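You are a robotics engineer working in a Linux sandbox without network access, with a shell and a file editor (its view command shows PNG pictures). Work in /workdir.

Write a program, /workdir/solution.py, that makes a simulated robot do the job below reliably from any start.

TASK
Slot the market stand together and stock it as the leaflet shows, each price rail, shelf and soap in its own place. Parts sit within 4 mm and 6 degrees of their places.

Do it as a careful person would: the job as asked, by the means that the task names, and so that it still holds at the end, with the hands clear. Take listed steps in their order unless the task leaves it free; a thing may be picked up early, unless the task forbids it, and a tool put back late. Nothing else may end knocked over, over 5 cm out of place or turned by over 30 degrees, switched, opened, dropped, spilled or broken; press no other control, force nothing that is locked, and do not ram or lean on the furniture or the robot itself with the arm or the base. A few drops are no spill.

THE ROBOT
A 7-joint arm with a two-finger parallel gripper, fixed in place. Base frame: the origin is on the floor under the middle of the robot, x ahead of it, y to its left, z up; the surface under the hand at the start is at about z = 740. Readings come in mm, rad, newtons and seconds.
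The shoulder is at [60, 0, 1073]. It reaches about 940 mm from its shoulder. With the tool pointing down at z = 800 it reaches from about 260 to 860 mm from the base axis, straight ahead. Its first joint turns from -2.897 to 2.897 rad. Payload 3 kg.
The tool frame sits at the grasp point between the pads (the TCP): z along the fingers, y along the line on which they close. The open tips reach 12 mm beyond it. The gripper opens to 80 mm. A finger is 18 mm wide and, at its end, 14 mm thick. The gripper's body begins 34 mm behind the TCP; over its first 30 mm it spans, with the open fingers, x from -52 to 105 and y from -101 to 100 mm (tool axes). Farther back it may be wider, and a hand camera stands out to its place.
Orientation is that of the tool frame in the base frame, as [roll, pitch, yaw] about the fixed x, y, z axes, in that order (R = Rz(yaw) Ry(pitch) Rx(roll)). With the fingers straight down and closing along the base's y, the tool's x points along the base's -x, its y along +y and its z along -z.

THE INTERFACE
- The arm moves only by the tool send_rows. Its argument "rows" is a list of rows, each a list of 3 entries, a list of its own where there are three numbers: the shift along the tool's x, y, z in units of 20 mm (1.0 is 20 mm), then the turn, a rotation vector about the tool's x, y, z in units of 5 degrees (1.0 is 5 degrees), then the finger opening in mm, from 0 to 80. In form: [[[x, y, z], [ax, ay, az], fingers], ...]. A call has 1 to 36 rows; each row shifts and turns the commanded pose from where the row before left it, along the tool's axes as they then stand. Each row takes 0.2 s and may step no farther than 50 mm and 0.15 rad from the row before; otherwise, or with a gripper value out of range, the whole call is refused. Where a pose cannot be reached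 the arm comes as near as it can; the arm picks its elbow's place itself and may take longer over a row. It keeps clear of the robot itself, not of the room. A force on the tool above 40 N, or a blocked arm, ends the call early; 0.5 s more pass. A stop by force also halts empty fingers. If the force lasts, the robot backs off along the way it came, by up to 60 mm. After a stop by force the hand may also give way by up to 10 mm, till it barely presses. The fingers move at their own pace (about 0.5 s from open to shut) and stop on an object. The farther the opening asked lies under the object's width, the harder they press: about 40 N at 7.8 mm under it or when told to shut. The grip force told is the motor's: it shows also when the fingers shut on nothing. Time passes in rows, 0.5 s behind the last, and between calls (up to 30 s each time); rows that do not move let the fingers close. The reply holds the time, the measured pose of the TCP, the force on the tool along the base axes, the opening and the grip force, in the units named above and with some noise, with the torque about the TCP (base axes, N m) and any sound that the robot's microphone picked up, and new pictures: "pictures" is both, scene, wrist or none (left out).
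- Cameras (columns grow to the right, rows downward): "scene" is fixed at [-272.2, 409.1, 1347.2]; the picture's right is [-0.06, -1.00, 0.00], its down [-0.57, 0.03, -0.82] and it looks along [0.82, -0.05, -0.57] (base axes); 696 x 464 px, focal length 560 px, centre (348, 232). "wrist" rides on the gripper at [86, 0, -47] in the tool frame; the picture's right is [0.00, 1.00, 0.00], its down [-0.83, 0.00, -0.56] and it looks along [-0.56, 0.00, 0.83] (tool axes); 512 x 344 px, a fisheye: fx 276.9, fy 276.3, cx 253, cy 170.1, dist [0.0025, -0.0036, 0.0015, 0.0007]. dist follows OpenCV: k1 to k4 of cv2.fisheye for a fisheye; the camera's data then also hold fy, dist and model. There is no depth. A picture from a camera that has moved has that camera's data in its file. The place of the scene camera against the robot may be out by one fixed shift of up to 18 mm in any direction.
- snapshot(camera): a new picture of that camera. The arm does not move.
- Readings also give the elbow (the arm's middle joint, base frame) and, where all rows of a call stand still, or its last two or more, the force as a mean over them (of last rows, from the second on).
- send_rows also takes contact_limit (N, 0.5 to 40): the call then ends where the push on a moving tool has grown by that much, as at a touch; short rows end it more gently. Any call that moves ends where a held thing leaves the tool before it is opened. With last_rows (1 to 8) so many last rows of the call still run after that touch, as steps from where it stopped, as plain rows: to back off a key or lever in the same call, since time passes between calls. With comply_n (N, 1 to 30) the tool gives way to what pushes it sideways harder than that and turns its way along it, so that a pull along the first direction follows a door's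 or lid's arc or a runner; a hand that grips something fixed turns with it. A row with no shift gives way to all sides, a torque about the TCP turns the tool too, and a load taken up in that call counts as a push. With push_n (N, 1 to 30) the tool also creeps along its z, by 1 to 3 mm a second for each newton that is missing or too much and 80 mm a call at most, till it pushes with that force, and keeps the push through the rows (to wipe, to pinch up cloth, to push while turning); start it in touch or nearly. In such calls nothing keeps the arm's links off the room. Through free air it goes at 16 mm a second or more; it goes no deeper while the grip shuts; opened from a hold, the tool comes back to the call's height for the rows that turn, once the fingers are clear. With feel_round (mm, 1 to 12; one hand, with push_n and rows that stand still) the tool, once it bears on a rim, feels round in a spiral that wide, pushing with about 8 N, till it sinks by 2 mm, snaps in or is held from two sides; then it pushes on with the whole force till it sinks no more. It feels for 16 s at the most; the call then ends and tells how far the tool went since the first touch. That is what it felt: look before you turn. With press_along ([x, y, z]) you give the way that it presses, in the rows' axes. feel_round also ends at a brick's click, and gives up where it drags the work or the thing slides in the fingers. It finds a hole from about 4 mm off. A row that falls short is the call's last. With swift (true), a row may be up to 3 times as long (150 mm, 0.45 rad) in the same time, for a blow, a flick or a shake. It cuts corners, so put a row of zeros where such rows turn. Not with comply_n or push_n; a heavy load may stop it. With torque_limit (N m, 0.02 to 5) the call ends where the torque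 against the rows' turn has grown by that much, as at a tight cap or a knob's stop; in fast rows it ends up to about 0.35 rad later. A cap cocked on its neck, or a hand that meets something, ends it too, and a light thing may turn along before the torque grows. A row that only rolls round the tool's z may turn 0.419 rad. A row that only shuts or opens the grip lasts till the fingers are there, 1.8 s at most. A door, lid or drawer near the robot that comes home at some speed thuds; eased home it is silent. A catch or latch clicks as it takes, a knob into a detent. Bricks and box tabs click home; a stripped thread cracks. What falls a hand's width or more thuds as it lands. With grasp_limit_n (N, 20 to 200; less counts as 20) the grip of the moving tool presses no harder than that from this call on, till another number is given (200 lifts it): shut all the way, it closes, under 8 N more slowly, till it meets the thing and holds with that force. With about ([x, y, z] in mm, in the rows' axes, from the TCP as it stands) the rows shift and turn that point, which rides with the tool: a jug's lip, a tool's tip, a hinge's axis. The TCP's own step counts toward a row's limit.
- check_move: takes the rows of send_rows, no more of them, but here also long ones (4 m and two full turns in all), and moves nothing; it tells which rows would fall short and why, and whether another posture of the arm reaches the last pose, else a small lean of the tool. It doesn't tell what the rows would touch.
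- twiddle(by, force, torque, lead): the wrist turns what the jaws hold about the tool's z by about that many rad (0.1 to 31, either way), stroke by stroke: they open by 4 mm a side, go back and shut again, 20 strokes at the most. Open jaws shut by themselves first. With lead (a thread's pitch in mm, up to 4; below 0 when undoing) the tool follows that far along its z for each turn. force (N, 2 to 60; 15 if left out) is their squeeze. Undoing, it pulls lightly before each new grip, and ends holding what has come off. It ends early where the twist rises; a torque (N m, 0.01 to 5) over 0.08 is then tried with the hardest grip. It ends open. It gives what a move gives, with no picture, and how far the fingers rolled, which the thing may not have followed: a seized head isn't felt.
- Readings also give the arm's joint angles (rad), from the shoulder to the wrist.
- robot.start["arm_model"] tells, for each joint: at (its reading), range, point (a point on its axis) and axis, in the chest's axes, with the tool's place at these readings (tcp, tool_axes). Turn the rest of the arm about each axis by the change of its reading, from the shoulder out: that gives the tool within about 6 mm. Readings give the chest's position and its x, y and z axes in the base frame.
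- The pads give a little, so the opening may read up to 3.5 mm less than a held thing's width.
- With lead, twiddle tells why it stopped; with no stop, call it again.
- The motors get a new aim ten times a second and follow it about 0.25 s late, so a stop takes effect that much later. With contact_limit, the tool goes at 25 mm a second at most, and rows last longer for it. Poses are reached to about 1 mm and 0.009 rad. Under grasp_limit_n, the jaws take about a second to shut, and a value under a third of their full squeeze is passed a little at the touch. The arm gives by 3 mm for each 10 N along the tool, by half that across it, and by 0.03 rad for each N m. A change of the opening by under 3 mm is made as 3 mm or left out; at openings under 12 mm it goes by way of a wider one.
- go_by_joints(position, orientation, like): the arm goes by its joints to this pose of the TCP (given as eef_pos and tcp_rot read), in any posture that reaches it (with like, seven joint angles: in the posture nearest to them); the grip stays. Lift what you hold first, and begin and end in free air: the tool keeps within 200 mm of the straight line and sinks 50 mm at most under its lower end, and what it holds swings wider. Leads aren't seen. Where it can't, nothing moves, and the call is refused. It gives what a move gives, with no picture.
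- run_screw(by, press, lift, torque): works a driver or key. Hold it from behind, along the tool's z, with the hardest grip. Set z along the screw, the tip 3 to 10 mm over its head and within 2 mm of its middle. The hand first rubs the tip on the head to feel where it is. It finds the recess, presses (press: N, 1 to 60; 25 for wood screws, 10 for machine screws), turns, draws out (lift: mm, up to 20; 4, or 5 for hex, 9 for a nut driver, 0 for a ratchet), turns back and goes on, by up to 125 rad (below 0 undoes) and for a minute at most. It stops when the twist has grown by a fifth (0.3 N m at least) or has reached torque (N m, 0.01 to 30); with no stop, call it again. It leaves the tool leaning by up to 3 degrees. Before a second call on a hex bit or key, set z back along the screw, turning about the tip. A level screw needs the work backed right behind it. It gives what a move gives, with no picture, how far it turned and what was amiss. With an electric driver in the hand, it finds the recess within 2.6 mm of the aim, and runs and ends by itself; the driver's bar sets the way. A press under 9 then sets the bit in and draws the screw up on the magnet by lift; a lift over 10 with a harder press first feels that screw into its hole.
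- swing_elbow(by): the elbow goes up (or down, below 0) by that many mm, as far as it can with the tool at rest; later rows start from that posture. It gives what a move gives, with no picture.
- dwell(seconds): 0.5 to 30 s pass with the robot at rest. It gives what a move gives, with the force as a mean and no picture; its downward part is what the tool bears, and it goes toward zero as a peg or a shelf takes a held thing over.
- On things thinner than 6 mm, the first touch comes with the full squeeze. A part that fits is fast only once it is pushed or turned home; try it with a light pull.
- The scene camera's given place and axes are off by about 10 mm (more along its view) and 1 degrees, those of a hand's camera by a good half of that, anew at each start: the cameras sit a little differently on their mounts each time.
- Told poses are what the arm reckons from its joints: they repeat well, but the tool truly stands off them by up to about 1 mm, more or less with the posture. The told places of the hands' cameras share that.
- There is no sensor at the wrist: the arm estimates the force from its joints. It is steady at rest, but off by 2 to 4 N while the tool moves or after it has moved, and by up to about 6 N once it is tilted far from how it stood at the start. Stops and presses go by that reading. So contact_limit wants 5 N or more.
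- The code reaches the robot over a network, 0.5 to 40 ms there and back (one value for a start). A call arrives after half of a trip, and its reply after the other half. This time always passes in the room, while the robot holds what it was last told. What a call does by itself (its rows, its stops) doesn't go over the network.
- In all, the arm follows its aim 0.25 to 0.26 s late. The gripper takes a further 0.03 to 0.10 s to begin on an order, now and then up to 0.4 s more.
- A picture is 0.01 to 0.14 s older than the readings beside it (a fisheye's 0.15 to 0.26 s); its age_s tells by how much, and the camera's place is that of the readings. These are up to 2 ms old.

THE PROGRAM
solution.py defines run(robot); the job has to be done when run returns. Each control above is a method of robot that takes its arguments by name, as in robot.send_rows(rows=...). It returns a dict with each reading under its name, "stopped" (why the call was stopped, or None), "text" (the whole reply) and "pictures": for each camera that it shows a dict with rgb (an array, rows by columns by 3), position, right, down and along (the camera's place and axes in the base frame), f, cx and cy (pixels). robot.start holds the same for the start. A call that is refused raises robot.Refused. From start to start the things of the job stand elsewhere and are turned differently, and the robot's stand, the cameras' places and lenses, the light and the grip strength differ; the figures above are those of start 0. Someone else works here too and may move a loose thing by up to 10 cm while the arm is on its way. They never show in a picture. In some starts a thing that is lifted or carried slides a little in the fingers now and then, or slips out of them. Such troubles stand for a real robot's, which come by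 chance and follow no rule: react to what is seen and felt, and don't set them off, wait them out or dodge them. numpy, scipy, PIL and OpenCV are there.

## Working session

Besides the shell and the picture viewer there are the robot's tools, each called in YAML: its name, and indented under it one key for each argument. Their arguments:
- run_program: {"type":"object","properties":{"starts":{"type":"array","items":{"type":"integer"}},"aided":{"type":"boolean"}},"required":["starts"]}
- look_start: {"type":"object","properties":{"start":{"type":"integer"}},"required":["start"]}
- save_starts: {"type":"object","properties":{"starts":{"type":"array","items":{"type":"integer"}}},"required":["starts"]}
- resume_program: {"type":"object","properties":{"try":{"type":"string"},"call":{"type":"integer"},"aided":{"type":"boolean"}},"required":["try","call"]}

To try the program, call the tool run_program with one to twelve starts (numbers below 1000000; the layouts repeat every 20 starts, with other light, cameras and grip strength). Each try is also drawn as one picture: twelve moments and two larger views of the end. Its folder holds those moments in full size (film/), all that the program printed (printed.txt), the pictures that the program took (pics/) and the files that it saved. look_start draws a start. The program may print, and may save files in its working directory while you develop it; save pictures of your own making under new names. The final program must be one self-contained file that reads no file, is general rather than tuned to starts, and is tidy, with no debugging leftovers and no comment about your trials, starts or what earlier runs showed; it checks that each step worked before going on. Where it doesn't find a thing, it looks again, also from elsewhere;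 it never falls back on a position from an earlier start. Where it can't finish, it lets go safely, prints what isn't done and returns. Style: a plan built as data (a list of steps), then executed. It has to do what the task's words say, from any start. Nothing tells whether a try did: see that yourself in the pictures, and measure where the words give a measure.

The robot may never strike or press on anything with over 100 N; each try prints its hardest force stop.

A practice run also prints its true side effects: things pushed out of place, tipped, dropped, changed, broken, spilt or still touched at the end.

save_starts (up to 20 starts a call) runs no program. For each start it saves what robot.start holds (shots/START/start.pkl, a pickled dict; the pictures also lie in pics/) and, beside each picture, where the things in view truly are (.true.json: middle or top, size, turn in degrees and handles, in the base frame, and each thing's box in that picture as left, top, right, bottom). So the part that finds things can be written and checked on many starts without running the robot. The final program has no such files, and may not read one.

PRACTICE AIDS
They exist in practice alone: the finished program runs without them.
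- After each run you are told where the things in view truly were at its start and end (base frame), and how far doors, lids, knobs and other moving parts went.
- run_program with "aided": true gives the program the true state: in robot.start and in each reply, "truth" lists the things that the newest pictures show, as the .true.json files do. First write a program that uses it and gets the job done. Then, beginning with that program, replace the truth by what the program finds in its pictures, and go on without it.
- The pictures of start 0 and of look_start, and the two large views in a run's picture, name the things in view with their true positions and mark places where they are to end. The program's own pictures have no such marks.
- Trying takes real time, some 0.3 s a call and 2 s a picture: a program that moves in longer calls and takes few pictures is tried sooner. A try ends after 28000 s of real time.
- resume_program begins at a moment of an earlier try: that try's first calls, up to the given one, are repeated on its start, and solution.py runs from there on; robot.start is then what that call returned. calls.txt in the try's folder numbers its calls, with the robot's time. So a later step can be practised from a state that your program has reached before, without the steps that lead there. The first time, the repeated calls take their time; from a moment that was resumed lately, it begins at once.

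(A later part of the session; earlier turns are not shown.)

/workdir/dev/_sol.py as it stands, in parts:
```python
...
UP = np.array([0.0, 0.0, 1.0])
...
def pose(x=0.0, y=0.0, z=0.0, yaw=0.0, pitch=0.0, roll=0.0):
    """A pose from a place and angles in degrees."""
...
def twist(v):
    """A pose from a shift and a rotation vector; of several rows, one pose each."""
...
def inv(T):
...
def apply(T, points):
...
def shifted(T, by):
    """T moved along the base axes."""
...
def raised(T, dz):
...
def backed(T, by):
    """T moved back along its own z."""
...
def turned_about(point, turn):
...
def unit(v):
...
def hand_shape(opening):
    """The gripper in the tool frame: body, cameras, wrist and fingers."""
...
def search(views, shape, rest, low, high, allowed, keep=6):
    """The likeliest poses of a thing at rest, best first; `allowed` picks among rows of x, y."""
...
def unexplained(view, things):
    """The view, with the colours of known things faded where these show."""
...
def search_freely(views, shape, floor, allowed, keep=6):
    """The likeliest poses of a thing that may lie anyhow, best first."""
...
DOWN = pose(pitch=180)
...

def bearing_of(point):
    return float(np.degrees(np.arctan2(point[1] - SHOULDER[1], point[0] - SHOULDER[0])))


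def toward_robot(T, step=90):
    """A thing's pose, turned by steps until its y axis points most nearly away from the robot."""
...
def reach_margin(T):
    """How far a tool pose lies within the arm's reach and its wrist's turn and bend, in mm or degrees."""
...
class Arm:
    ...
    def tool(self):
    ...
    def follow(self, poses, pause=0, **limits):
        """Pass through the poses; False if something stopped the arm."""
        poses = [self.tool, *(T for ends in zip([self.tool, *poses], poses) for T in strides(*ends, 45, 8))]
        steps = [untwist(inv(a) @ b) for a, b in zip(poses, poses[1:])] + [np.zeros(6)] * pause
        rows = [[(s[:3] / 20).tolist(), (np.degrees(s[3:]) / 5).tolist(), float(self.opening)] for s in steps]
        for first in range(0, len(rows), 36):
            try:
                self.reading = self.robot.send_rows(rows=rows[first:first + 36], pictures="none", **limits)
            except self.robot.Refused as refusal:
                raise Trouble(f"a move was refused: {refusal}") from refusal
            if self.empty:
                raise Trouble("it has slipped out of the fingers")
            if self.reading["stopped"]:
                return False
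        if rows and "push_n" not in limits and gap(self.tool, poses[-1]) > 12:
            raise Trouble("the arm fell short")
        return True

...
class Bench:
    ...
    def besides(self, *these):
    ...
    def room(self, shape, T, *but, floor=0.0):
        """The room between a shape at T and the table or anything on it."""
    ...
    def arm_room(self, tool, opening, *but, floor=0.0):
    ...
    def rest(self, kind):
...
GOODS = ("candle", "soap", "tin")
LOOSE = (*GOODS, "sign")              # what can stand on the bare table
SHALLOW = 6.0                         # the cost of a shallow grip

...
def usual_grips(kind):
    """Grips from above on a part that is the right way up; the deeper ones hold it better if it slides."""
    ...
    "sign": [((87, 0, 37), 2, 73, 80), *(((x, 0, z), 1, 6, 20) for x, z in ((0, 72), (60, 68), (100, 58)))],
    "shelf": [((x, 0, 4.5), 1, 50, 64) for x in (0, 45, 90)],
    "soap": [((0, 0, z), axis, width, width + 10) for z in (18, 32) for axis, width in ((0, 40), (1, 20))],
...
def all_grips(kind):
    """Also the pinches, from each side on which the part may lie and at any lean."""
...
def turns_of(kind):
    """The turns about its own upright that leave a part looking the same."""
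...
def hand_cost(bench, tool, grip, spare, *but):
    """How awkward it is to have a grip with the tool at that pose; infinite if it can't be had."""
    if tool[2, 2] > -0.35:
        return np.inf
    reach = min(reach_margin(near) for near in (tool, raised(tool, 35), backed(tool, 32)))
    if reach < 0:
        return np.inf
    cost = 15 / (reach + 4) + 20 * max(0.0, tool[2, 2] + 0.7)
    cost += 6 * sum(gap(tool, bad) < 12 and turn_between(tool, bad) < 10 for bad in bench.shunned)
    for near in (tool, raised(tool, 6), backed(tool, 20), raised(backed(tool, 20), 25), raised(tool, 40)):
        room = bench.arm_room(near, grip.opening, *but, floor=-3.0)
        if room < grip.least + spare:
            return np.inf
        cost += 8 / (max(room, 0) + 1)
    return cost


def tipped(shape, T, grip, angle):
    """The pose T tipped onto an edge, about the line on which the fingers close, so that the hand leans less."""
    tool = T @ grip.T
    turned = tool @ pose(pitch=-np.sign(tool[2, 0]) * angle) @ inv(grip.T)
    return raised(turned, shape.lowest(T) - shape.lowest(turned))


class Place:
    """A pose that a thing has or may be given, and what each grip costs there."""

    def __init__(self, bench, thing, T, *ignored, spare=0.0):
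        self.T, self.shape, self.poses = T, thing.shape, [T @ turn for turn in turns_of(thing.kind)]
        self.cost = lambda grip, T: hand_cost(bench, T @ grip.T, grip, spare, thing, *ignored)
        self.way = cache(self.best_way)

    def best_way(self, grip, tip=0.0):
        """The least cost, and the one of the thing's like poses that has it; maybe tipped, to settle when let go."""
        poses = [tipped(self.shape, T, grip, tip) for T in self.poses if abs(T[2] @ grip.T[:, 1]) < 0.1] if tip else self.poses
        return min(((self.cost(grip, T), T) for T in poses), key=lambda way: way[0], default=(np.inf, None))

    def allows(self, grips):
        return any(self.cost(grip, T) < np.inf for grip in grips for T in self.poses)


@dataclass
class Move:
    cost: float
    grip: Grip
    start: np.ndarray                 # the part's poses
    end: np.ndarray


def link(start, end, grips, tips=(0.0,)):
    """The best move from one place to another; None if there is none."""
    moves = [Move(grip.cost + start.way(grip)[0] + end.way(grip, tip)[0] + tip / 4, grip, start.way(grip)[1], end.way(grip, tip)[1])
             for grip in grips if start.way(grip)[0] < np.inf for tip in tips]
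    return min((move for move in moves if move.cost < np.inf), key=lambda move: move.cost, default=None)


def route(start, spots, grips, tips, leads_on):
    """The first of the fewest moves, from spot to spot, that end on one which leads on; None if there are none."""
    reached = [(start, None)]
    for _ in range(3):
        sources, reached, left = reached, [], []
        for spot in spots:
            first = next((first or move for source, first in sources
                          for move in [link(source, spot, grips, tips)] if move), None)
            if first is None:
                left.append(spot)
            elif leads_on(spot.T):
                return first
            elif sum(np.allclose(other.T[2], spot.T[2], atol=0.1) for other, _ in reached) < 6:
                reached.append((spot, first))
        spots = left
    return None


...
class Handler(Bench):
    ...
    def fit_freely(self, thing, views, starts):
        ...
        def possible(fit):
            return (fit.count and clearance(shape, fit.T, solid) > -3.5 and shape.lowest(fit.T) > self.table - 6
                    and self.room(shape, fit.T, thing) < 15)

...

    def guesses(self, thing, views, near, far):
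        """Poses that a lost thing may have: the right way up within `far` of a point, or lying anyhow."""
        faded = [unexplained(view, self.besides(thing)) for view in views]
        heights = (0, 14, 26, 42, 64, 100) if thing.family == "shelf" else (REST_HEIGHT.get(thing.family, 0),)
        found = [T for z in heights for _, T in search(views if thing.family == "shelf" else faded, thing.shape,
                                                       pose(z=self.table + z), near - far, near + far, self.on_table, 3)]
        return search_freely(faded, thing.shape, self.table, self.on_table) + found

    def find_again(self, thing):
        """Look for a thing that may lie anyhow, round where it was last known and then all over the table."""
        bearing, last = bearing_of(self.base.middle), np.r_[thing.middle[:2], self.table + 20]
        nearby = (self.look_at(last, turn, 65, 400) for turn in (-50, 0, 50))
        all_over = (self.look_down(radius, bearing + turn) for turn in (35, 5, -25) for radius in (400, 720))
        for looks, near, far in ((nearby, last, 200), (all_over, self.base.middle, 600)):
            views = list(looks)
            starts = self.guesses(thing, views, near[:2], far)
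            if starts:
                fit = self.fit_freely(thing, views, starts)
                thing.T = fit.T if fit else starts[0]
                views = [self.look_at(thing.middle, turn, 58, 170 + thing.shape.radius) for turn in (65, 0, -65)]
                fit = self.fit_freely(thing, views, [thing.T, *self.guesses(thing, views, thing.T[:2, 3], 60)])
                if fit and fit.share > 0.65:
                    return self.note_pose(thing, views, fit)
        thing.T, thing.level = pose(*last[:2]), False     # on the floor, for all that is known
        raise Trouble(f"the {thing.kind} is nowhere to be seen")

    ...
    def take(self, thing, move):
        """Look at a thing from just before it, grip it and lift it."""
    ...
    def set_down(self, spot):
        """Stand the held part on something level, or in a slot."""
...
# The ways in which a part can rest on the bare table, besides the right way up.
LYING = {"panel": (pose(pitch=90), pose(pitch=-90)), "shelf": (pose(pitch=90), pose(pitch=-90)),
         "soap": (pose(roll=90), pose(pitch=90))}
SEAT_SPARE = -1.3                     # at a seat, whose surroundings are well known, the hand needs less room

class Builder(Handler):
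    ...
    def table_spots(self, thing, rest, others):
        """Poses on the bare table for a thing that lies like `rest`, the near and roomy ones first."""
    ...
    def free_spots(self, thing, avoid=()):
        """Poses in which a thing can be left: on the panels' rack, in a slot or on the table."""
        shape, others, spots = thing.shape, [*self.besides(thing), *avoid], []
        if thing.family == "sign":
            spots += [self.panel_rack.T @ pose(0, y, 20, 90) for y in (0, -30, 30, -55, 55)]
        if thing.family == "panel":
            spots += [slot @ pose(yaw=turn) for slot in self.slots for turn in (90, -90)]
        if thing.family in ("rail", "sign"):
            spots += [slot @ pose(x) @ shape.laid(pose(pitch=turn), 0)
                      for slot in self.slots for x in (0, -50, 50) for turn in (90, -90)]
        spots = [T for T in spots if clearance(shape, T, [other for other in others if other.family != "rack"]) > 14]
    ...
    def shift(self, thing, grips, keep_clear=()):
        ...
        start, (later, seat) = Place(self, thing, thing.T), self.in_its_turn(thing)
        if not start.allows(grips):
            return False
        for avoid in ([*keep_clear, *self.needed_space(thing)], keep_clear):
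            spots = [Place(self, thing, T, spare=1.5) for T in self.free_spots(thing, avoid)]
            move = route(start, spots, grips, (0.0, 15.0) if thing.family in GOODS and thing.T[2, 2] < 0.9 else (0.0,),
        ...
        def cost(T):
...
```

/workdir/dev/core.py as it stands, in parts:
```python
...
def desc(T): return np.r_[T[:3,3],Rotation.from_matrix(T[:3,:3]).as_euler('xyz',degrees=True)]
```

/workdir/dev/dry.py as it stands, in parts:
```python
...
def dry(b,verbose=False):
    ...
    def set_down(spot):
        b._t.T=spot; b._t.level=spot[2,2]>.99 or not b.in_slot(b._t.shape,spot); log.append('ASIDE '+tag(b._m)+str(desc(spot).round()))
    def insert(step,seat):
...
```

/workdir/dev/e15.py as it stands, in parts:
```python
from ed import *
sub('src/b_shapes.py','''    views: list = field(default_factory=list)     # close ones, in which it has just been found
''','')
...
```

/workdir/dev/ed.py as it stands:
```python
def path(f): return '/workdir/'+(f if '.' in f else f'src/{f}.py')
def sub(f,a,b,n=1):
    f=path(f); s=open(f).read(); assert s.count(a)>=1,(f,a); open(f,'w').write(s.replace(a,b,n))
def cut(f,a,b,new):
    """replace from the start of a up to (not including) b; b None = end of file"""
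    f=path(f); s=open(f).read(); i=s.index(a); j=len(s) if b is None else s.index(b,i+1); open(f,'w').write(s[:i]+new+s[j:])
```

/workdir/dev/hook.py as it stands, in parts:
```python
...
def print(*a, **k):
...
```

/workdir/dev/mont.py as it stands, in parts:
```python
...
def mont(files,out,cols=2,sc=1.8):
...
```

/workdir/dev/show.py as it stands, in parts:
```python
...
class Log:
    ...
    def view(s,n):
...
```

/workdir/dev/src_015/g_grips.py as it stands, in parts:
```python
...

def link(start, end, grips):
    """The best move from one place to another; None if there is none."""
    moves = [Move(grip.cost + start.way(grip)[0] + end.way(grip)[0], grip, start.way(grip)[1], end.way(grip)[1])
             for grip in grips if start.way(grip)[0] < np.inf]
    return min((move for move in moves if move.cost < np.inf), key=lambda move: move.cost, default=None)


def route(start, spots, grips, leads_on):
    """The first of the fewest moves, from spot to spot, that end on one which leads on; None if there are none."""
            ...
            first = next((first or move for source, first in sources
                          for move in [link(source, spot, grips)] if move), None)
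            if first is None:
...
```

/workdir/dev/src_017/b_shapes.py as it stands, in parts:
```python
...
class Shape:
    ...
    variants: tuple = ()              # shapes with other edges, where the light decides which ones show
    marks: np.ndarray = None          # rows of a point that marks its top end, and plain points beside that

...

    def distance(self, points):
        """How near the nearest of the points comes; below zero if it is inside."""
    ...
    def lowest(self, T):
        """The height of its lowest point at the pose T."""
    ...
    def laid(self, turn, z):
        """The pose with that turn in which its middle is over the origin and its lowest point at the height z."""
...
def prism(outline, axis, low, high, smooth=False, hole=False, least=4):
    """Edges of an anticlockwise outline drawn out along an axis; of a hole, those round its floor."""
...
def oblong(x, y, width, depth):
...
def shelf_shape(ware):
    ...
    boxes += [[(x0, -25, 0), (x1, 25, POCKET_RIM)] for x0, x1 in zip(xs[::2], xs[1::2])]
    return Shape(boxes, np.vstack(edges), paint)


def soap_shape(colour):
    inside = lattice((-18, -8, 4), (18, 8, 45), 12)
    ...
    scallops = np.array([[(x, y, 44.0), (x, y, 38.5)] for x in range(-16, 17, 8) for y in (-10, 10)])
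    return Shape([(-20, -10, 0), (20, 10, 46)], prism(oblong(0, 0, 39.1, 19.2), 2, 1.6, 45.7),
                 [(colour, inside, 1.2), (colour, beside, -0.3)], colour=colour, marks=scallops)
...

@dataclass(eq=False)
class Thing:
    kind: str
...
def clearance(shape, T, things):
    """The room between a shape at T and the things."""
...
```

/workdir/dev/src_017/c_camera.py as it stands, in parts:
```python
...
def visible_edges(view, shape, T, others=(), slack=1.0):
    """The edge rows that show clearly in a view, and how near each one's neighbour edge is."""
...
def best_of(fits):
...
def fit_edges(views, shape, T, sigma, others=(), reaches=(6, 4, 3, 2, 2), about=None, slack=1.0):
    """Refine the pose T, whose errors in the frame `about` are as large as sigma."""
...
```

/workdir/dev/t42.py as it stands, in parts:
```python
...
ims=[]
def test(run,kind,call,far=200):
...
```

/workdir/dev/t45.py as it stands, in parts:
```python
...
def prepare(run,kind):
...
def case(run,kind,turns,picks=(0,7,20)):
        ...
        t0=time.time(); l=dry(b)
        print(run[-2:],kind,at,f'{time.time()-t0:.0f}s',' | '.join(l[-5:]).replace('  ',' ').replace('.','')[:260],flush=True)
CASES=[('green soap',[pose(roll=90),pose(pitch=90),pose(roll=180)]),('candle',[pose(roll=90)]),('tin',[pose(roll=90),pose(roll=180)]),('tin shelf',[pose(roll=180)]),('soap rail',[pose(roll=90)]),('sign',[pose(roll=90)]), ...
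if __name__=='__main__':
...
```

View /workdir/v/show.png

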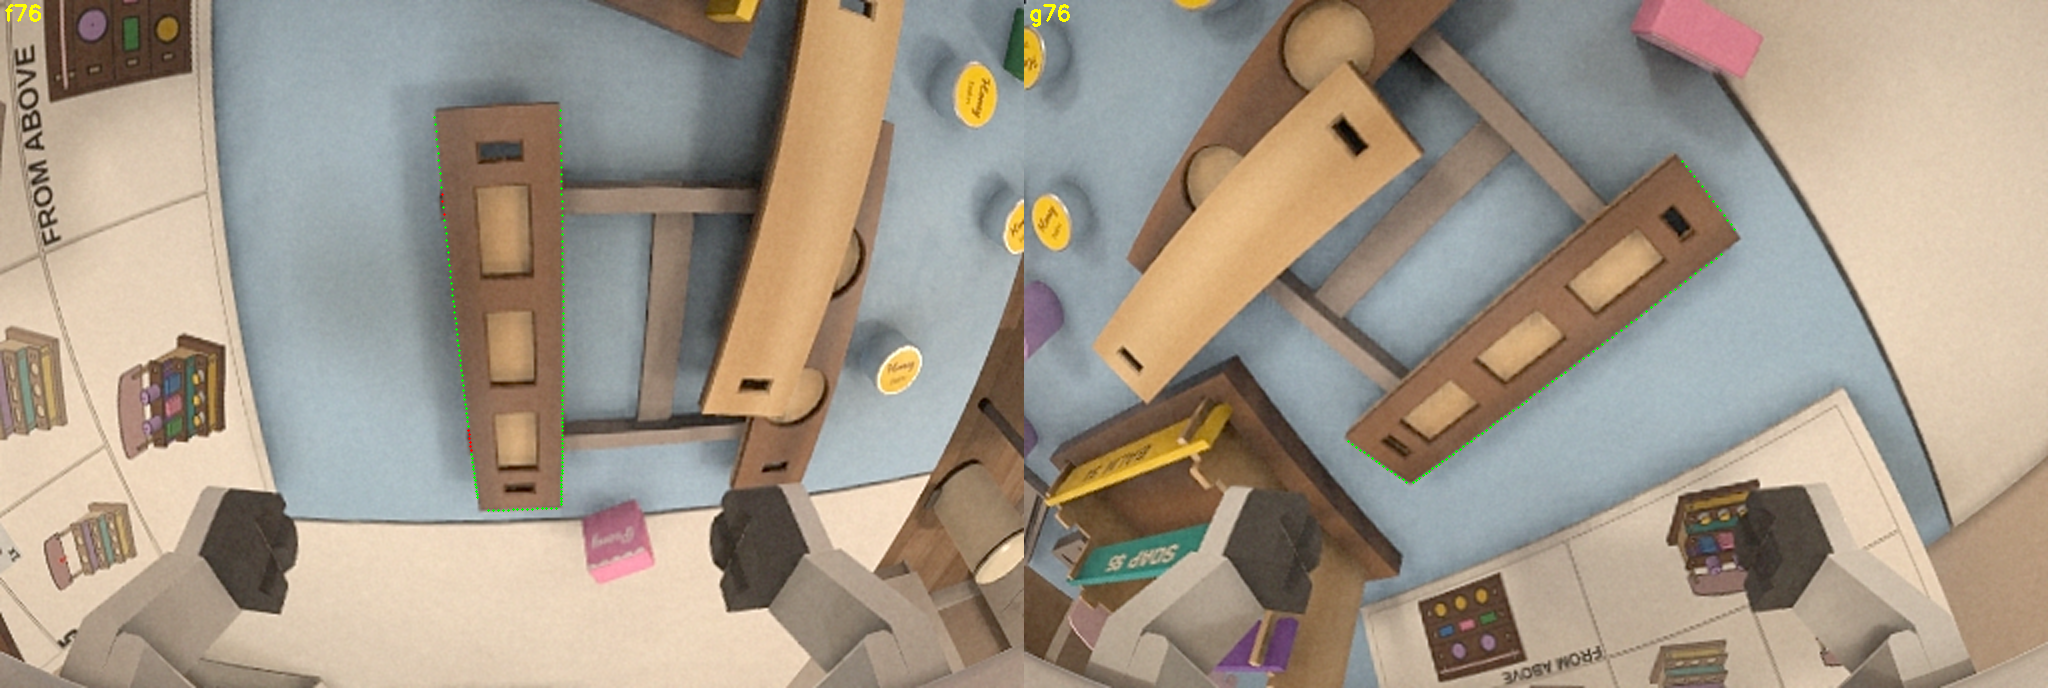

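```bash
cd /workdir
sed -n 1,215p src/c_camera.py
```

```text
# ---------------------------------------------------------------- pictures and edge fitting


class View:
    """One picture.  `mount` is shared by a camera's pictures and holds its calibration."""

    def __init__(self, picture, mount=None, tool=None, opening=80.0):
        self.rgb = np.asarray(picture["rgb"])
        self.smooth = cv2.GaussianBlur(self.rgb.astype(np.float32), (0, 0), 0.7)
        u, _, vt = np.linalg.svd(np.array([picture["right"], picture["down"], picture["along"]]).T)
        self.told = np.eye(4)
        self.told[:3, :3], self.told[:3, 3] = u @ vt, picture["position"]
        self.focal = np.array([picture["f"], picture.get("fy", picture["f"])])
        self.centre = np.array([picture["cx"], picture["cy"]])
        self.dist = picture["dist"] if picture.get("model") == "fisheye" else None
        self.mount = np.zeros(6) if mount is None else mount
        self.tool, self.opening = tool, opening
        self.classes = self.free = None
        self.trust = 0.3 if self.dist is None else 1.0        # the scene camera sees less finely

    @property
    def T(self):
        return self.told @ twist(self.mount)

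    def from_tool(self):
        """The same picture with the tool's frame for the base frame."""
        view = copy.copy(self)
        view.told, view.tool = inv(self.tool) @ self.told, np.eye(4)
        return view

    def project(self, points):
        local = apply(inv(self.T), points)
        if self.dist is None:
            return local[..., :2] / np.maximum(local[..., 2:], 1e-3) * self.focal + self.centre
        r = np.hypot(local[..., 0], local[..., 1]) + 1e-9
        angle = np.arctan2(r, local[..., 2])
        bent = angle * np.polyval([*self.dist[::-1], 1.0], angle ** 2)
        return local[..., :2] * (bent / r)[..., None] * self.focal + self.centre

    def rays(self, pixels):
        flat = (np.asarray(pixels, float) - self.centre) / self.focal
        if self.dist is not None:
            bent = np.linalg.norm(flat, axis=-1, keepdims=True) + 1e-9
            angle = bent / np.polyval([*self.dist[::-1], 1.0], bent ** 2)
            flat = flat / bent * np.tan(angle)
        return unit(np.concatenate([flat, np.ones_like(flat[..., :1])], -1)) @ self.T[:3, :3].T

    def on_level(self, pixels, z):
        """Where the pixels' rays meet the height z; far away where they don't."""
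        rays, eye = self.rays(pixels), self.T[:3, 3]
        return eye + rays * ((z - eye[2]) / np.minimum(rays[..., 2:], -1e-3))

    def inside(self, pixels, margin=3):
        size = np.array(self.rgb.shape[1::-1])
        return ((pixels >= margin) & (pixels <= size - 1 - margin)).all(-1)

    def across(self, edges, T):
        """The pixels of the edge points of a thing at T, and the unit vectors across the edges there."""
        points = apply(T, edges[:, 0])
        pixels = self.project(points)
        tangent = unit(self.project(points + 0.2 * edges[:, 1] @ T[:3, :3].T) - pixels)
        return pixels, tangent[:, ::-1] * [1, -1]

    def colours(self, pixels):
        return np.stack([map_coordinates(self.smooth[..., c], [pixels[..., 1], pixels[..., 0]],
                                         order=1, mode="nearest") for c in range(3)], -1)

    def beside(self, colour, pixels, normal):
        """1 where the colour lies on either side of the pixels, much less where it doesn't."""
        if colour is None:
            return 1.0
        sides = [map_coordinates(self.classes[colour], np.moveaxis(side[..., ::-1], -1, 0), float, order=1)
                 for side in (pixels + 1.5 * normal, pixels - 1.5 * normal)]
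        return np.clip(0.15 + np.maximum(*sides) / 127, 0, 1)

    def hidden(self, points, shape, T, grow):
        """Which points lie behind a shape whose boxes are grown by `grow`."""
        eye, local = apply(inv(T), self.T[:3, 3]), apply(inv(T), points)
        low, high = shape.boxes[:, 0] - grow, shape.boxes[:, 1] + grow
        apart = ((eye < low) | (eye > high)).any(1)
        rate = 1 / (local - eye + 1e-9)[:, None]
        t0, t1 = (low[apart] - eye) * rate, (high[apart] - eye) * rate
        enter, leave = np.minimum(t0, t1).max(-1), np.maximum(t0, t1).min(-1)
        return ((enter < leave) & (enter < 1) & (leave > 0)).any(1)

    def hand_mask(self, grow):
        """True in the pixels of the hand camera that the gripper may cover."""
        mask = np.zeros(self.rgb.shape[:2], np.uint8)
        if self.dist is not None:
            hand = hand_shape(round(self.opening))
            for low, high in hand.boxes[np.abs(hand.boxes[:, :, 0]).max(1) < 25]:
                pixels = self.project(apply(self.tool, box_skin(low - grow, high + grow)))
                corners = cv2.convexHull(pixels.astype(np.int32))
                if high[1] - low[1] < 100:
                    cv2.fillConvexPoly(mask, corners, 1)
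            rim = apply(self.tool, lattice((22 + grow, -110, -34 + grow), (22 + grow, 110, -34 + grow), 10))
            rim = np.vstack([self.project(rim), [(900, 900), (-400, 900)]])
            cv2.fillPoly(mask, [rim.astype(np.int32)], 1)
        return mask > 0


def visible_edges(view, shape, T, others=(), slack=1.0):
    """The edge rows that show clearly in a view, and how near each one's neighbour edge is."""
    edges = shape.edges
    world = edges_at(edges, T)
    points = world[:, 0]
    sight = unit(view.T[:3, 3] - points)
    facing = np.einsum("nk,njk->nj", sight, world[:, 2:4]) > 0
    pixels, normal = view.across(edges, T)
    widths = np.abs(np.einsum("njk,nk->nj", view.project(points[:, None] + world[:, 4:]) - pixels[:, None], normal))
    room = np.where(facing.all(1), widths.min(1), 99.0)
    keep = facing.any(1) & (room > 3.0) & view.inside(pixels, 5) & (abs((sight * world[:, 1]).sum(1)) < 0.97)
    index = np.flatnonzero(keep)
    column, row = np.round(pixels[index]).astype(int).T
    index = index[~view.hand_mask(slack)[row, column]]
    if len(shape.boxes) > 1:
        index = index[~view.hidden(points[index], shape, T, -0.25)]
    for other in others:
        index = index[~view.hidden(points[index], other.shape, other.T, slack)]
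    return edges[index], room[index]


def match_edges(view, edges, room, T, reach, colour=None):
    """Look across each edge for the picture's nearest clear step, best one beside the thing's colour."""
    pixels, normal = view.across(edges, T)
    offsets = np.arange(-reach - 1, reach + 1.01, 0.5)
    lines = pixels[:, None] + offsets[None, :, None] * normal[:, None]
    profile = view.colours(lines)
    step = np.linalg.norm(profile[:, 2:] - profile[:, :-2], axis=-1)
    left, middle, right = step[:, :-2], step[:, 1:-1], step[:, 2:]
    offsets = offsets[2:-2]
    peaks = (middle >= left) & (middle > right) & (abs(offsets) < np.maximum(room[:, None] * 0.6, 2))
    peaks = peaks * view.beside(colour, lines[:, 2:-2], normal[:, None])
    merit = peaks * np.sqrt(middle) * np.exp(-0.5 * (offsets / (0.8 * reach)) ** 2)
    best = np.arange(len(edges)), merit.argmax(1)
    left, middle, right = left[best], middle[best], right[best]
    offset = offsets[best[1]] + 0.25 * (left - right) / np.minimum(left - 2 * middle + right, -1e-6)
    floor = 2.0 + 0.015 * profile.mean((1, 2))
    weight = np.clip(middle / floor - 1, 0, 3) / 3 * peaks[best]
    return pixels + np.clip(offset, -reach, reach)[:, None] * normal, normal, weight


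def solve(residuals, x, sigma, weight, scale):
    """A few robust Gauss-Newton steps on x, which is drawn toward zero by the prior sigma."""
    steps = np.minimum(sigma, np.tile([0.1] * 3 + [1e-3] * 3, len(x) // 6))
    r = residuals(x)
    J = np.stack([(residuals(x + h * e) - r) / h for h, e in zip(steps, np.eye(len(x)))], 1)
    dx = np.zeros(len(x))
    for spread in (2 * scale, scale, scale, scale, scale):
        w = weight / (1 + ((r + J @ dx) / spread) ** 2) ** 2 / max(1.0, scale) ** 2
        information = J.T @ (J * w[:, None]) + np.diag(1 / sigma ** 2)
        dx = -np.linalg.solve(information, J.T @ (w * r) + x / sigma ** 2)
    return x + dx, r + J @ dx


@dataclass
class Fit:
    T: np.ndarray
    share: float          # of the edge points expected in view, those that were found
    count: int
    merit: float          # for comparing fits: the clear edge points found, less those missed

    @property
    def good(self):
        return self.share > 0.55 and self.count > 25


def best_of(fits):
    return max(fits, key=lambda fit: fit.merit)


def spread_of(x, y, z, roll, pitch, yaw):
    return np.r_[x, y, z, np.radians([roll, pitch, yaw])]


def pivot_of(shape, T):
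    """An upright frame in the middle of a thing, square to it."""
    x, y, _ = T[:3, np.argmin(abs(T[2, :2]))]
    return pose(*apply(T, shape.middle), np.degrees(np.arctan2(y, x)))


def fit_edges(views, shape, T, sigma, others=(), reaches=(6, 4, 3, 2, 2), about=None, slack=1.0):
    """Refine the pose T, whose errors in the frame `about` are as large as sigma."""
    if shape.variants:
        return best_of(fit_edges(views, variant, T, sigma, others, reaches, about) for variant in shape.variants)
    about = pivot_of(shape, T) if about is None else about
    x, found, local = np.zeros(6), Fit(T, 0.0, 0, -np.inf), inv(about) @ T

    def placed(x):
        return about @ twist(x) @ local

    for turn, reach in enumerate(reaches):
        if turn < 3:
            shown = [visible_edges(v, shape, placed(x), others, slack) for v in views]
        matches = [(v, e[:, 0], *match_edges(v, e, room, placed(x), reach, shape.colour))
                   for v, (e, room) in zip(views, shown) if len(e)]
        if not matches:
            break
        weight = np.concatenate([m[-1] for m in matches])
        trust = np.concatenate([np.full(len(m[1]), m[0].trust) for m in matches])

        def residuals(x):
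            return np.concatenate([((v.project(apply(placed(x), p)) - seen) * n).sum(1)
                                   for v, p, seen, n, _ in matches])

        x, r = solve(residuals, x, sigma, weight, reach / 2)
        hits = (abs(r) < 1.0) & (weight > 0)
        merit = trust @ np.where(hits, np.minimum(2 * weight, 1) - r ** 2 / 2, -1) - np.sum((x / sigma) ** 2) / 4
        found = Fit(placed(x), float(hits.mean()), int(hits.sum()), merit)
    return found


def edge_strength(view, shape, T, others, poses):
    """For each of the poses near T, the sum of the picture's steps in colour across the edges."""
    edges = visible_edges(view, shape, T, others)[0]
```

```bash
cd /workdir; sed -n 215,245p src/c_camera.py; cd dev; cat > e18.py <<'EOF'
from ed import *
# --- underside of a shelf
sub('b_shapes','''    marks: np.ndarray = None ''','''    under: "Shape" = None             # what shows from below, if that is something else
    marks: np.ndarray = None ''')
sub('b_shapes','''    def distance(self, points):''','''    def shown_in(self, view, T):
        return self.under if self.under and apply(inv(T), view.T[:3, 3])[2] < 0 else self

    def distance(self, points):''')
sub('b_shapes','''    return Shape(boxes, np.vstack(edges), paint)


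def soap_shape''','''    plain = [("birch", top * [1, 1, 0], 1.0), ("birch", prism(oblong(0, 0, 242, 62), 2, 0, 1)[:, 0], -0.5)]
    return Shape(boxes, np.vstack(edges), paint, under=Shape(boxes, outer[lower], plain, colour="birch"))


def soap_shape''')
sub('b_shapes','''(-20, -10, 0), (20, 10, 46)], prism(oblong(0, 0, 39.1''','''(-20, -10, 0), (20, 10, 46)], prism(oblong(0, 0, 39.1''')
s=open(path('b_shapes')).read().rstrip('\n')
s+='''


def overlap(shape, T, things):
    """The share of a shape's core at T that lies within the things."""
    core, inside = apply(T, (shape.skin + shape.middle) / 2), False
    for thing in things:
        points = apply(inv(thing.T), core)[:, None]
        inside |= ((points > thing.shape.boxes[:, 0]) & (points < thing.shape.boxes[:, 1])).all(-1).any(-1)
    return float(np.mean(inside))


'''
open(path('b_shapes'),'w').write(s)
sub('c_camera','''    if shape.variants:
        return best_of(fit_edges(''','''    shape = shape.shown_in(views[0], T)
    if shape.variants:
        return best_of(fit_edges(''')
sub('c_camera','''    edges = visible_edges(view, shape, T, others)[0]''','''    shape = shape.shown_in(view, T)
    edges = visible_edges(view, shape, T, others)[0]''')
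sub('h_hand','''            return (fit.count and clearance(shape, fit.T, solid) > -3.5 and shape.lowest(fit.T) > self.table - 6
                    and self.room(shape, fit.T, thing) < 15)''','''            return (fit.count and clearance(shape, fit.T, solid) > -3.5 and overlap(shape, fit.T, solid) < 0.2
                    and shape.lowest(fit.T) > self.table - 6 and self.room(shape, fit.T, thing) < 15)''')
cut('h_hand','    def guesses','    def find_again','''    def guesses(self, thing, views, near, far):
        """Poses that a lost thing may have: lying anyhow, or level within `far` of a point."""
        shape, faded = thing.shape, [unexplained(view, self.besides(thing)) for view in views]
        rests = [(shape, self.rest(thing.kind))]
        if shape.under:
            rests = [(side, side.laid(pose(roll=roll), self.table + z))
                     for side, roll in ((shape, 0), (shape.under, 180)) for z in (0, 14, 26, 42, 64, 100)]
        found = [T for side in dict.fromkeys(side for side, _ in rests)
                 for T in search_freely(faded, side, self.table, self.on_table)]
        return found + [T for side, rest in rests
                        for _, T in search(views if shape.under else faded, side, rest, near - far, near + far, self.on_table, 3)]

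''')
sub('b_shapes','''@dataclass
class Shape:''','''@dataclass(eq=False)
class Shape:''')
# --- tipped release
sub('g_grips','''    "shelf": [((x, 0, 4.5), 1, 50, 64) for x in (0, 45, 90)],''','''    "shelf": [*(((x, 0, 4.5), 1, 50, 64) for x in (0, 45, 85, 102)), *(((x, 14, 4.5), 2, 8, 30) for x in (30, 85))],''')
cut('g_grips','def tipped','@dataclass\nclass Move','''def tipped(shape, T, grip, angle):
    """The pose T tipped onto one of its lower edges, so that the hand leans less."""
    ahead, points = unit((T @ grip.T)[:3, 2] * [1, 1, 0]), apply(T, shape.skin)
    turn = twist(np.r_[0, 0, 0, np.radians(angle) * np.cross(UP, ahead)])
    turned = turned_about(points[(points @ (ahead - UP)).argmax()], turn) @ T
    return raised(turned, shape.lowest(T) - shape.lowest(turned))


class Place:
    """A pose that a thing has or may be given, and what each grip costs there.

    With `tip`, the thing may also be let go that many degrees short of the pose, to settle into it.
    """

    def __init__(self, bench, thing, T, *ignored, spare=0.0, tip=0.0):
        self.T, self.shape, self.tip = T, thing.shape, tip
        self.poses = [T @ turn for turn in turns_of(thing.kind)]
        self.cost = lambda grip, T: hand_cost(bench, T @ grip.T, grip, spare, thing, *ignored)
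        self.way = cache(self.best_way)

    def best_way(self, grip):
        """The least cost, and the one of the thing's like poses that has it."""
        ways = [(self.cost(grip, T), T) for T in self.poses]
        for T in self.poses if self.tip else ():
            if 0 < lean_of(T @ grip.T) - self.tip < MOST_LEAN:
                T = tipped(self.shape, T, grip, self.tip)
                ways.append((self.cost(grip, T) + self.tip / 4, T))
        return min(ways, key=lambda way: way[0])

    def allows(self, grips):
        return any(self.cost(grip, T) < np.inf for grip in grips for T in self.poses)


''')
cut('g_grips','def link','def route','''def link(start, end, grips):
    """The best move from one place to another; None if there is none."""
    moves = [Move(grip.cost + start.way(grip)[0] + end.way(grip)[0], grip, start.way(grip)[1], end.way(grip)[1])
             for grip in grips if start.way(grip)[0] < np.inf]
    return min((move for move in moves if move.cost < np.inf), key=lambda move: move.cost, default=None)


''')
sub('g_grips','def route(start, spots, grips, tips, leads_on)','def route(start, spots, grips, leads_on)')
sub('g_grips','link(source, spot, grips, tips)','link(source, spot, grips)')
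sub('g_grips','''    if tool[2, 2] > -0.35:''','''    if lean_of(tool) > MOST_LEAN:''')
sub('g_grips','''SHALLOW = 6.0 ''','''MOST_LEAN = 69.5                      # of the hand, in degrees from straight down
SHALLOW = 6.0 ''')
sub('e_arm','''def bearing_of(point):''','''def lean_of(tool):
    return float(np.degrees(np.arccos(max(-1.0, min(1.0, -tool[2, 2])))))


def bearing_of(point):''')
sub('i_job','''"shelf": (pose(pitch=90), pose(pitch=-90)),''','''"shelf": (pose(roll=180),),''')
sub('i_job','''SEAT_SPARE = -1.3 ''','''# How far short of the right way up a part may be let go, to settle or topple by itself.
TIP = {"shelf": 70.0, **dict.fromkeys(GOODS, 15.0)}
SEAT_SPARE = -1.3 ''')
cut('i_job','''            spots = [Place(self, thing, T, spare=1.5)''','''        return False

    def set_aside''','''            spots = [Place(self, thing, T, spare=1.5, tip=tip * (T[2, 2] > 0.9 or tip < 20))
                     for T in self.free_spots(thing, avoid)]
            move = route(start, spots, grips,
                         lambda T: link(Place(later, thing, T, spare=2.0), seat, usual_grips(thing.kind)))
            if move:
                self.take(thing, move)
                self.set_down(move.end)
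                if thing.family == "shelf" and abs(move.end[2, 2]) < 0.9:
                    self.find_again(thing)
                return True
''')
sub('i_job','''        if not start.allows(grips):
            return False
''','''        if not start.allows(grips):
            return False
        tip = TIP.get(thing.family, 0.0) * (thing.T[2, 2] < 0.8)
''')
EOF
python e18.py; cat core.py | head -20; tail -c 300 ../src/b_shapes.py | od -c | tail -3; cat build.py
```

```text
    edges = visible_edges(view, shape, T, others)[0]
    edges = edges[::1 + len(edges) // 160]
    normal = view.across(edges, T)[1]
    pixels = view.project(apply_each(poses, edges[:, 0]))
    step = np.linalg.norm(view.colours(pixels + 2 * normal) - view.colours(pixels - 2 * normal), axis=-1)
    return np.where(view.inside(pixels), np.tanh(step / 12) * view.beside(shape.colour, pixels, normal), 0.4).sum(-1)


def fit_widely(views, shape, T, sigma, span, others=(), about=None):
    """Like fit_edges, where the pose T may also be out by as much as `span`."""
    about = pivot_of(shape, T) if about is None else about
    best = best_of(fit_edges(views, shape, T, sigma, others, reaches, about) for reaches in ((6, 4, 3, 2, 2), (2, 2, 2)))
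    random = np.random.default_rng(0)
    for _ in range(3 * span.any()):
        steps = random.uniform(-1, 1, (2000, 6)) * (random.random((2000, 6)) < 0.6) * (span > 0)
        start = best.T if best.share > 0.4 else T
        poses = about @ twist(steps * span) @ inv(about) @ start
        scores = sum(edge_strength(view, shape, start, others, poses) for view in views)
        fits, tried = [], np.zeros(6)
        for _ in range(4):
            scores[abs(steps - tried).max(1) < 0.2] = -1
            tried = steps[scores.argmax()]
            fits.append(fit_edges(views, shape, poses[scores.argmax()], sigma, others, about=about))
        better = best_of(fits)
        if better.merit > best.merit + 4:
            best = better
        elif best.good:
            break
    return best


import glob,sys,pickle,os
src=''.join(open(f).read() for f in sorted(glob.glob('/workdir/src/*.py')))
open('/workdir/dev/_sol.py','w').write(src)
sys.path.insert(0,'/workdir/dev')
from _sol import *
import _sol
from mont import mont
np.set_printoptions(precision=2,suppress=True,linewidth=170)
def toolpose(r):
    T=np.eye(4); T[:3,:3]=Rotation.from_euler('xyz',r['tcp_rot']).as_matrix(); T[:3,3]=r['eef_pos']; return T
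def load(run,mount=None):
    L=pickle.load(open(f'/workdir/runs/{run}/log.pkl','rb')); mount=np.zeros(6) if mount is None else mount
    out={}
    for t,r in L:
        if 'wrist' in r['pictures']:
            q=r.get('last',r); out[t]=View(r['pictures']['wrist'],mount,toolpose(q),q['opening'])
    return out,L,mount
def overlay(v,items,sc=2,gam=0.75,crop=None,mask=False):
    im=(255*(v.rgb/255.)**gam).astype(np.uint8)[...,::-1].copy()
    if mask: im[v.hand_mask(0.0)]//=2
0000420   r   n       f   l   o   a   t   (   n   p   .   m   e   a   n
0000440   (   i   n   s   i   d   e   )   )  \n  \n  \n
0000454
import glob,sys
src=''.join(open(f).read() for f in sorted(glob.glob('/workdir/src/*.py')))
if 'final' not in sys.argv:
    src+='\nTRACE='+repr('survey find_kit read_leaflet place_base attempt take insert sits lower set_aside set_down drag draw_shelf_nearer shift clear_way put_back lay_down straighten_arm find_stand find_again recover inspect press_home right_up'.split())+'\n'+open('/workdir/dev/hook.py').read()
    for a in sys.argv[1:]: src+='\n'+open(a).read()
open('/workdir/solution.py','w').write(src.rstrip()+'\n')
compile(src,'solution.py','exec'); print(len(src.splitlines()),'lines')
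```

```bash
cd /workdir/dev; cat > t51.py <<'EOF'
from t42 import *
test('017_start49','tin shelf',327); test('014_start46','tin shelf',285); test('017_start57','soap shelf',336); test('014_start44','tin shelf',373)
mont(ims[::2],'/workdir/v/show.png',2,1)
EOF
(timeout 500 python t51.py 2>&1 | tail -8) & 
sed -i "s/('tin shelf',\[pose(roll=180)\])/('tin shelf',[pose(roll=180),pose(roll=90)])/" t45.py; sed -i "s/b._t.T=spot; /b._t.T=spot if b._t.family!='shelf' or abs(spot[2,2])>.9 else pose(*apply(spot,b._t.shape.middle)[:2],b.table,yaw_of(spot)); spot=spot if b._t.family=='shelf' or spot[2,2]>.999 else squared(b._t.shape,spot,b._t.shape.lowest(spot)); b._t.T=b._t.T if b._t.family=='shelf' else spot; /" dry.py; timeout 500 python t45.py 017_start60 "tin shelf"; wait
```

```text
60 tin shelf [690 525 748 180   0 -40] 0s FAIL the tin shelf can't be reached
60 tin shelf [780 450 748 180   0 -40] 0s FAIL the tin shelf can't be reached
60 tin shelf [735 690 748 180   0 140] 0s FAIL the tin shelf can't be reached
60 tin shelf [522 282 765  90   0 140] 11s FAIL the tin shelf can't be reached
60 tin shelf [708 513 765  90   0 -40] 0s FAIL the tin shelf can't be reached
60 tin shelf [573 663 765  90   0 -40] 0s FAIL the tin shelf can't be reached
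017_start49 tin shelf [59, 60, 61] 48    [ 283.4  507.5  773.5 -180.     0.2  127.3] 1.00 383 False [ 283.4  507.5  773.5 -180.     0.2  127.3]    3.8s 9.3s
014_start46 tin shelf [51, 52, 53] 48    [360.  526.2 754.3  -0.9   0.1 -39.3] 1.00 1078 True [360.  526.3 754.1  -0.    0.  -39.4]    4.1s 9.7s
017_start57 soap shelf [59, 60, 61] 48    [261.5 761.4 753.8  -1.2   0.2 -44.5] 0.97 889 True [261.5 761.4 754.1  -0.    0.  -44.5]    4.0s 12.3s
014_start44 tin shelf [69, 70, 71] 48    [257.  495.7 780.6   0.5  -8.4 -44.9] 0.94 1020 False [257.  495.7 780.6   0.5  -8.4 -44.9]    3.6s 8.8s
```

```bash
cd /workdir/dev; cat > t52.py <<'EOF'
from t45 import *
from collections import Counter
b,th=prepare('017_start60','tin shelf')
G=all_grips('tin shelf'); print(len(G))
def why(tool,grip,spare=0):
    if lean_of(tool)>MOST_LEAN: return 'lean'
    if min(reach_margin(n) for n in (tool,raised(tool,35),backed(tool,32)))<0: return 'reach'
    for i,near in enumerate((tool, raised(tool, 6), backed(tool, 20), raised(backed(tool, 20), 25), raised(tool, 40))):
        if hand_shape(round(grip.opening)).lowest(near)-b.table+3<grip.least+spare: return 'table'
        if b.arm_room(near,grip.opening,th,floor=-3.)<grip.least+spare: return 'things'
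    return 'ok'
T0=th.T
for turn in (pose(roll=180),pose(roll=90)):
    th.T=shifted(T0,(b.base.middle-apply(T0,th.shape.middle))*.6)
    spots=b.table_spots(th,th.shape.laid(turn,b.table),b.besides(th)); print(len(spots))
    for T in spots[:21:4]:
        print(desc(T).round(),Counter(why(T@t@g.T,g) for g in G for t in turns_of(th.kind)),[ (g.T[:3,3].round().tolist(),round(lean_of(T@t@g.T))) for g in G for t in turns_of(th.kind) if why(T@t@g.T,g)=='ok'][:6])
ups=b.table_spots(th,th.shape.laid(np.eye(4),b.table),b.besides(th))
print([desc(T)[[0,1,5]].round().tolist() for T in ups[:40]])
for g in G:
    l=lean_of(g.T)
    if 0<l-70<MOST_LEAN:
        c=Counter(why(tipped(th.shape,T@t,g,70)@g.T,g,1.5) for T in ups for t in turns_of(th.kind))
        if c['ok']: print(g.T[:3,3].round(),round(l),c)
EOF
python t52.py | cut -c1-330
```

```text
169
60
[690. 525. 748. 180.   0. -40.] Counter({'lean': 208, 'reach': 130}) []
[900. 165. 748. 180.   0.  40.] Counter({'lean': 208, 'reach': 110, 'table': 12, 'ok': 5, 'things': 3}) [([45.0, 0.0, -7.0], 15), ([85.0, 0.0, -5.0], 0), ([85.0, 0.0, -7.0], 15), ([102.0, 0.0, -5.0], 0), ([102.0, 0.0, -7.0], 15)]
[870. 420. 748. 180.   0. 140.] Counter({'lean': 208, 'reach': 130}) []
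[915. 390. 748. 180.   0. 140.] Counter({'lean': 208, 'reach': 130}) []
[855. 525. 748. 180.   0.  40.] Counter({'lean': 208, 'reach': 114, 'table': 11, 'things': 5}) []
[735. 690. 748. 180.   0. 140.] Counter({'lean': 208, 'reach': 130}) []
60
[522. 282. 765.  90.  -0. 140.] Counter({'lean': 315, 'ok': 10, 'things': 10, 'table': 2, 'reach': 1}) [([30.0, 14.0, 4.0], 30), ([30.0, 14.0, 4.0], 15), ([30.0, 14.0, 4.0], 0), ([30.0, 14.0, 4.0], 0), ([85.0, 14.0, 4.0], 15), ([85.0, 14.0, 4.0], 0)]
[ 678.  252.  765.   90.    0. -140.] Counter({'lean': 315, 'reach': 14, 'ok': 5, 'things': 4}) [([85.0, 14.0, 4.0], 15), ([85.0, 14.0, 4.0], 0), ([85.0, 14.0, 4.0], 15), ([85.0, 14.0, 4.0], 23), ([85.0, 14.0, 4.0], 30)]
[732. 303. 765.  90.   0.  40.] Counter({'lean': 315, 'reach': 20, 'things': 3}) []
[657. 567. 765.  90.  -0. 140.] Counter({'lean': 315, 'reach': 23}) []
[897. 183. 765.  90.   0.  40.] Counter({'lean': 315, 'reach': 23}) []
[573. 663. 765.  90.  -0. -40.] Counter({'lean': 315, 'reach': 23}) []
[[690.0, 525.0, -40.0], [690.0, 525.0, 140.0], [735.0, 480.0, 140.0], [735.0, 480.0, -40.0], [900.0, 165.0, 40.0], [900.0, 165.0, -140.0], [780.0, 450.0, 140.0], [780.0, 450.0, -40.0], [870.0, 420.0, 140.0], [870.0, 420.0, -40.0], [840.0, 525.0, -100.0], [840.0, 525.0, 80.0], [915.0, 390.0, 140.0], [915.0, 390.0, -60.0], [885.0,
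[45.  0. -7.] 135 Counter({'reach': 118, 'ok': 2})
[85.  0. -7.] 128 Counter({'reach': 118, 'ok': 2})
[85.  0. -7.] 135 Counter({'reach': 118, 'ok': 2})
[85.  0.  4.] 112 Counter({'reach': 118, 'ok': 2})
[85.  0.  4.] 120 Counter({'reach': 118, 'ok': 2})
[85.  0.  4.] 135 Counter({'reach': 118, 'ok': 2})
[102.   0.  -7.] 128 Counter({'reach': 118, 'ok': 2})
[102.   0.  -7.] 135 Counter({'reach': 118, 'ok': 2})
[102.   0.   4.] 112 Counter({'reach': 118, 'ok': 2})
[102.   0.   4.] 120 Counter({'reach': 118, 'ok': 2})
[102.   0.   4.] 135 Counter({'reach': 118, 'ok': 2})
[30. 14.  4.] 90 Counter({'reach': 116, 'things': 2, 'ok': 2})
[30. 14.  4.] 90 Counter({'reach': 116, 'things': 2, 'ok': 2})
[85. 14.  4.] 90 Counter({'reach': 118, 'ok': 2})
[85. 14.  4.] 90 Counter({'reach': 118, 'ok': 2})
[85. 14.  4.] 90 Counter({'reach': 118, 'ok': 2})
[85. 14.  4.] 90 Counter({'reach': 118, 'ok': 2})
[85. 14.  4.] 90 Counter({'reach': 118, 'ok': 2})
[85. 14.  4.] 90 Counter({'reach': 114, 'things': 4, 'ok': 2})
[85. 14.  4.] 90 Counter({'reach': 114, 'things': 4, 'ok': 2})
[85. 14.  4.] 90 Counter({'reach': 118, 'ok': 2})
[85. 14.  4.] 90 Counter({'reach': 118, 'ok': 2})
[85. 14.  4.] 90 Counter({'reach': 118, 'ok': 2})
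```

```bash
cd /workdir/dev; cat > e19.py <<'EOF'
from ed import *
sub('i_job','''        if thing.family == "panel":
            spots +=''','''        if thing.family == "shelf":
            spots += [rack.T @ pose(x, 0, rack.shape.high[2] + 1) for rack in self.things
                      if rack.kind == "rack" and rack is not self.panel_rack for x in (0, -25, 25)]
        if thing.family == "panel":
            spots +=''')
sub('i_job','''"""Poses in which a thing can be left: on the panels' rack, in a slot or on the table."""''','''"""Poses in which a thing can be left: on a rack, in a slot or on the table."""''')
EOF
python e19.py; cat > t53.py <<'EOF'
"""Planner: a shelf dropped face down or on edge near its rack.  python t53.py RUN..."""
from t45 import *
for run in sys.argv[1:]:
  for kind in ('tin shelf','soap shelf'):
    b,th=prepare(run,kind); saved=[(t,t.T.copy(),t.seat,t.level) for t in b.things]; steps=[s.thing for s in b.plan]
    home=toward_robot(th.T)
    for name,off in (('home',pose()),('on other',pose(10,-60*(kind=='tin shelf')-100*(kind!='tin shelf'),8.4*(kind=='tin shelf'),10)),('edge',None)):
        for t,T,seat,lv in saved: t.T,t.seat,t.level=T.copy(),seat,lv
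        for s,t in zip(b.plan,steps): s.thing=t
        th.T=home@(off@th.shape.laid(pose(roll=180),0) if off is not None else th.shape.laid(pose(roll=90),0)); at=desc(th.T).round().astype(int)
        t0=time.time(); l=dry(b)
        print(run[-2:],kind,name,at,f'{time.time()-t0:.0f}s',' | '.join(l[-4:]).replace('  ',' ').replace('.','')[:200],flush=True)
EOF
(timeout 550 python t53.py 017_start49 017_start47 > /tmp/a.txt 2>&1 &) ; timeout 550 python t53.py 017_start60 017_start53; cat /tmp/a.txt
```

```text
60 tin shelf home [412 605 762 180   0 -40] 5s ASIDE tin shelf(41,L45,r700)[679 164 861  0 70 129] | FAIL the tin shelf can't be reached
60 tin shelf on other [382 552 771 180   0 -30] 5s ASIDE tin shelf(42,L45,r639)[679 164 861  0 70 129] | FAIL the tin shelf can't be reached
60 tin shelf edge [415 608 779  90   0 -40] 4s ASIDE tin shelf(30,L0,r704)[714 95 776 70  0 -51] | FAIL the tin shelf can't be reached
60 soap shelf home [ 464  666  762 -180    0  -40] 8s FAIL the soap shelf can't be reached
60 soap shelf on other [407 583 762 180   0 -30] 7s FAIL the soap shelf can't be reached
60 soap shelf edge [466 669 779  90   0 -40] 4s ASIDE soap shelf(31,L0,r783)[714 95 776 70  0 -51] | FAIL the soap shelf can't be reached
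53 tin shelf home [336 661 763 180   0 -41] 7s ASIDE tin shelf(43,L45,r716)[772 176 861 -0 70 -44] | ASIDE tin shelf(22,L0,r735)[717 228 753  0  0 -44] | tsh17 | FAIL OK
53 tin shelf on other [305 609 771 180   0 -31] 7s ASIDE tin shelf(43,L45,r656)[772 176 861 -0 70 -44] | ASIDE tin shelf(22,L0,r735)[717 228 753  0  0 -44] | tsh17 | FAIL OK
53 tin shelf edge [339 664 780  90   0 -41] 4s ASIDE tin shelf(31,L0,r720)[728 240 777 70  0 136] | FAIL the tin shelf can't be reached
53 soap shelf home [389 722 762 180   0 -41] 12s ASIDE soap shelf(47,L45,r565)[772 176 861  0 -70 136] | ASIDE soap shelf(22,L0,r735)[717 228 753  0  0 -44] | ssh17 | FAIL OK
53 soap shelf on other [331 640 762 180   0 -31] 11s ASIDE soap shelf(47,L45,r565)[772 176 861  0 -70 136] | ASIDE soap shelf(22,L0,r735)[717 228 753  0  0 -44] | ssh17 | FAIL OK
53 soap shelf edge [391 725 779  90   0 -41] 4s ASIDE soap shelf(31,L0,r797)[728 240 777 70  0 136] | FAIL the soap shelf can't be reached
49 tin shelf home [ 274  600  763 -180    0  -45] 12s ASIDE candle(5,L15,r444)[390 255 740  0  0 -90] | ASIDE tin shelf(28,L30,r519)[603 120 753  0  0 -46] | tsh17 | FAIL OK
49 tin shelf on other [ 239  550  771 -180    0  -35] 12s ASIDE candle(5,L15,r444)[390 255 740  0  0 -90] | ASIDE tin shelf(28,L30,r519)[603 120 753  0  0 -46] | tsh17 | FAIL OK
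49 tin shelf edge [277 603 780  90   0 -45] 4s ASIDE tin shelf(30,L0,r641)[591 108 777 70 -0 -46] | FAIL the tin shelf can't be reached
49 soap shelf home [330 657 763 180   0 -45] 10s FAIL the soap shelf can't be reached
49 soap shelf on other [267 579 763 180   0 -35] 9s FAIL the soap shelf can't be reached
49 soap shelf edge [333 660 779  90   0 -45] 4s ASIDE soap shelf(30,L0,r714)[591 108 777 70 -0 -46] | FAIL the soap shelf can't be reached
47 tin shelf home [387 715 763 180   0 -35] 8s FAIL the tin shelf can't be reached
47 tin shelf on other [361 661 772 180   0 -25] 5s ASIDE tin shelf(42,L45,r726)[629 286 861  0 70 135] | FAIL the tin shelf can't be reached
47 tin shelf edge [389 719 780  90   0 -35] 5s ASIDE tin shelf(31,L0,r791)[694 243 777 70 -0 135] | FAIL the tin shelf can't be reached
47 soap shelf home [ 433  781  763 -180    0  -35] 0s FAIL the soap shelf can't be reached
47 soap shelf on other [ 383  694  763 -180    0  -25] 8s FAIL the soap shelf can't be reached
47 soap shelf edge [435 784 779  90   0 -35] 0s FAIL the soap shelf can't be reached
```

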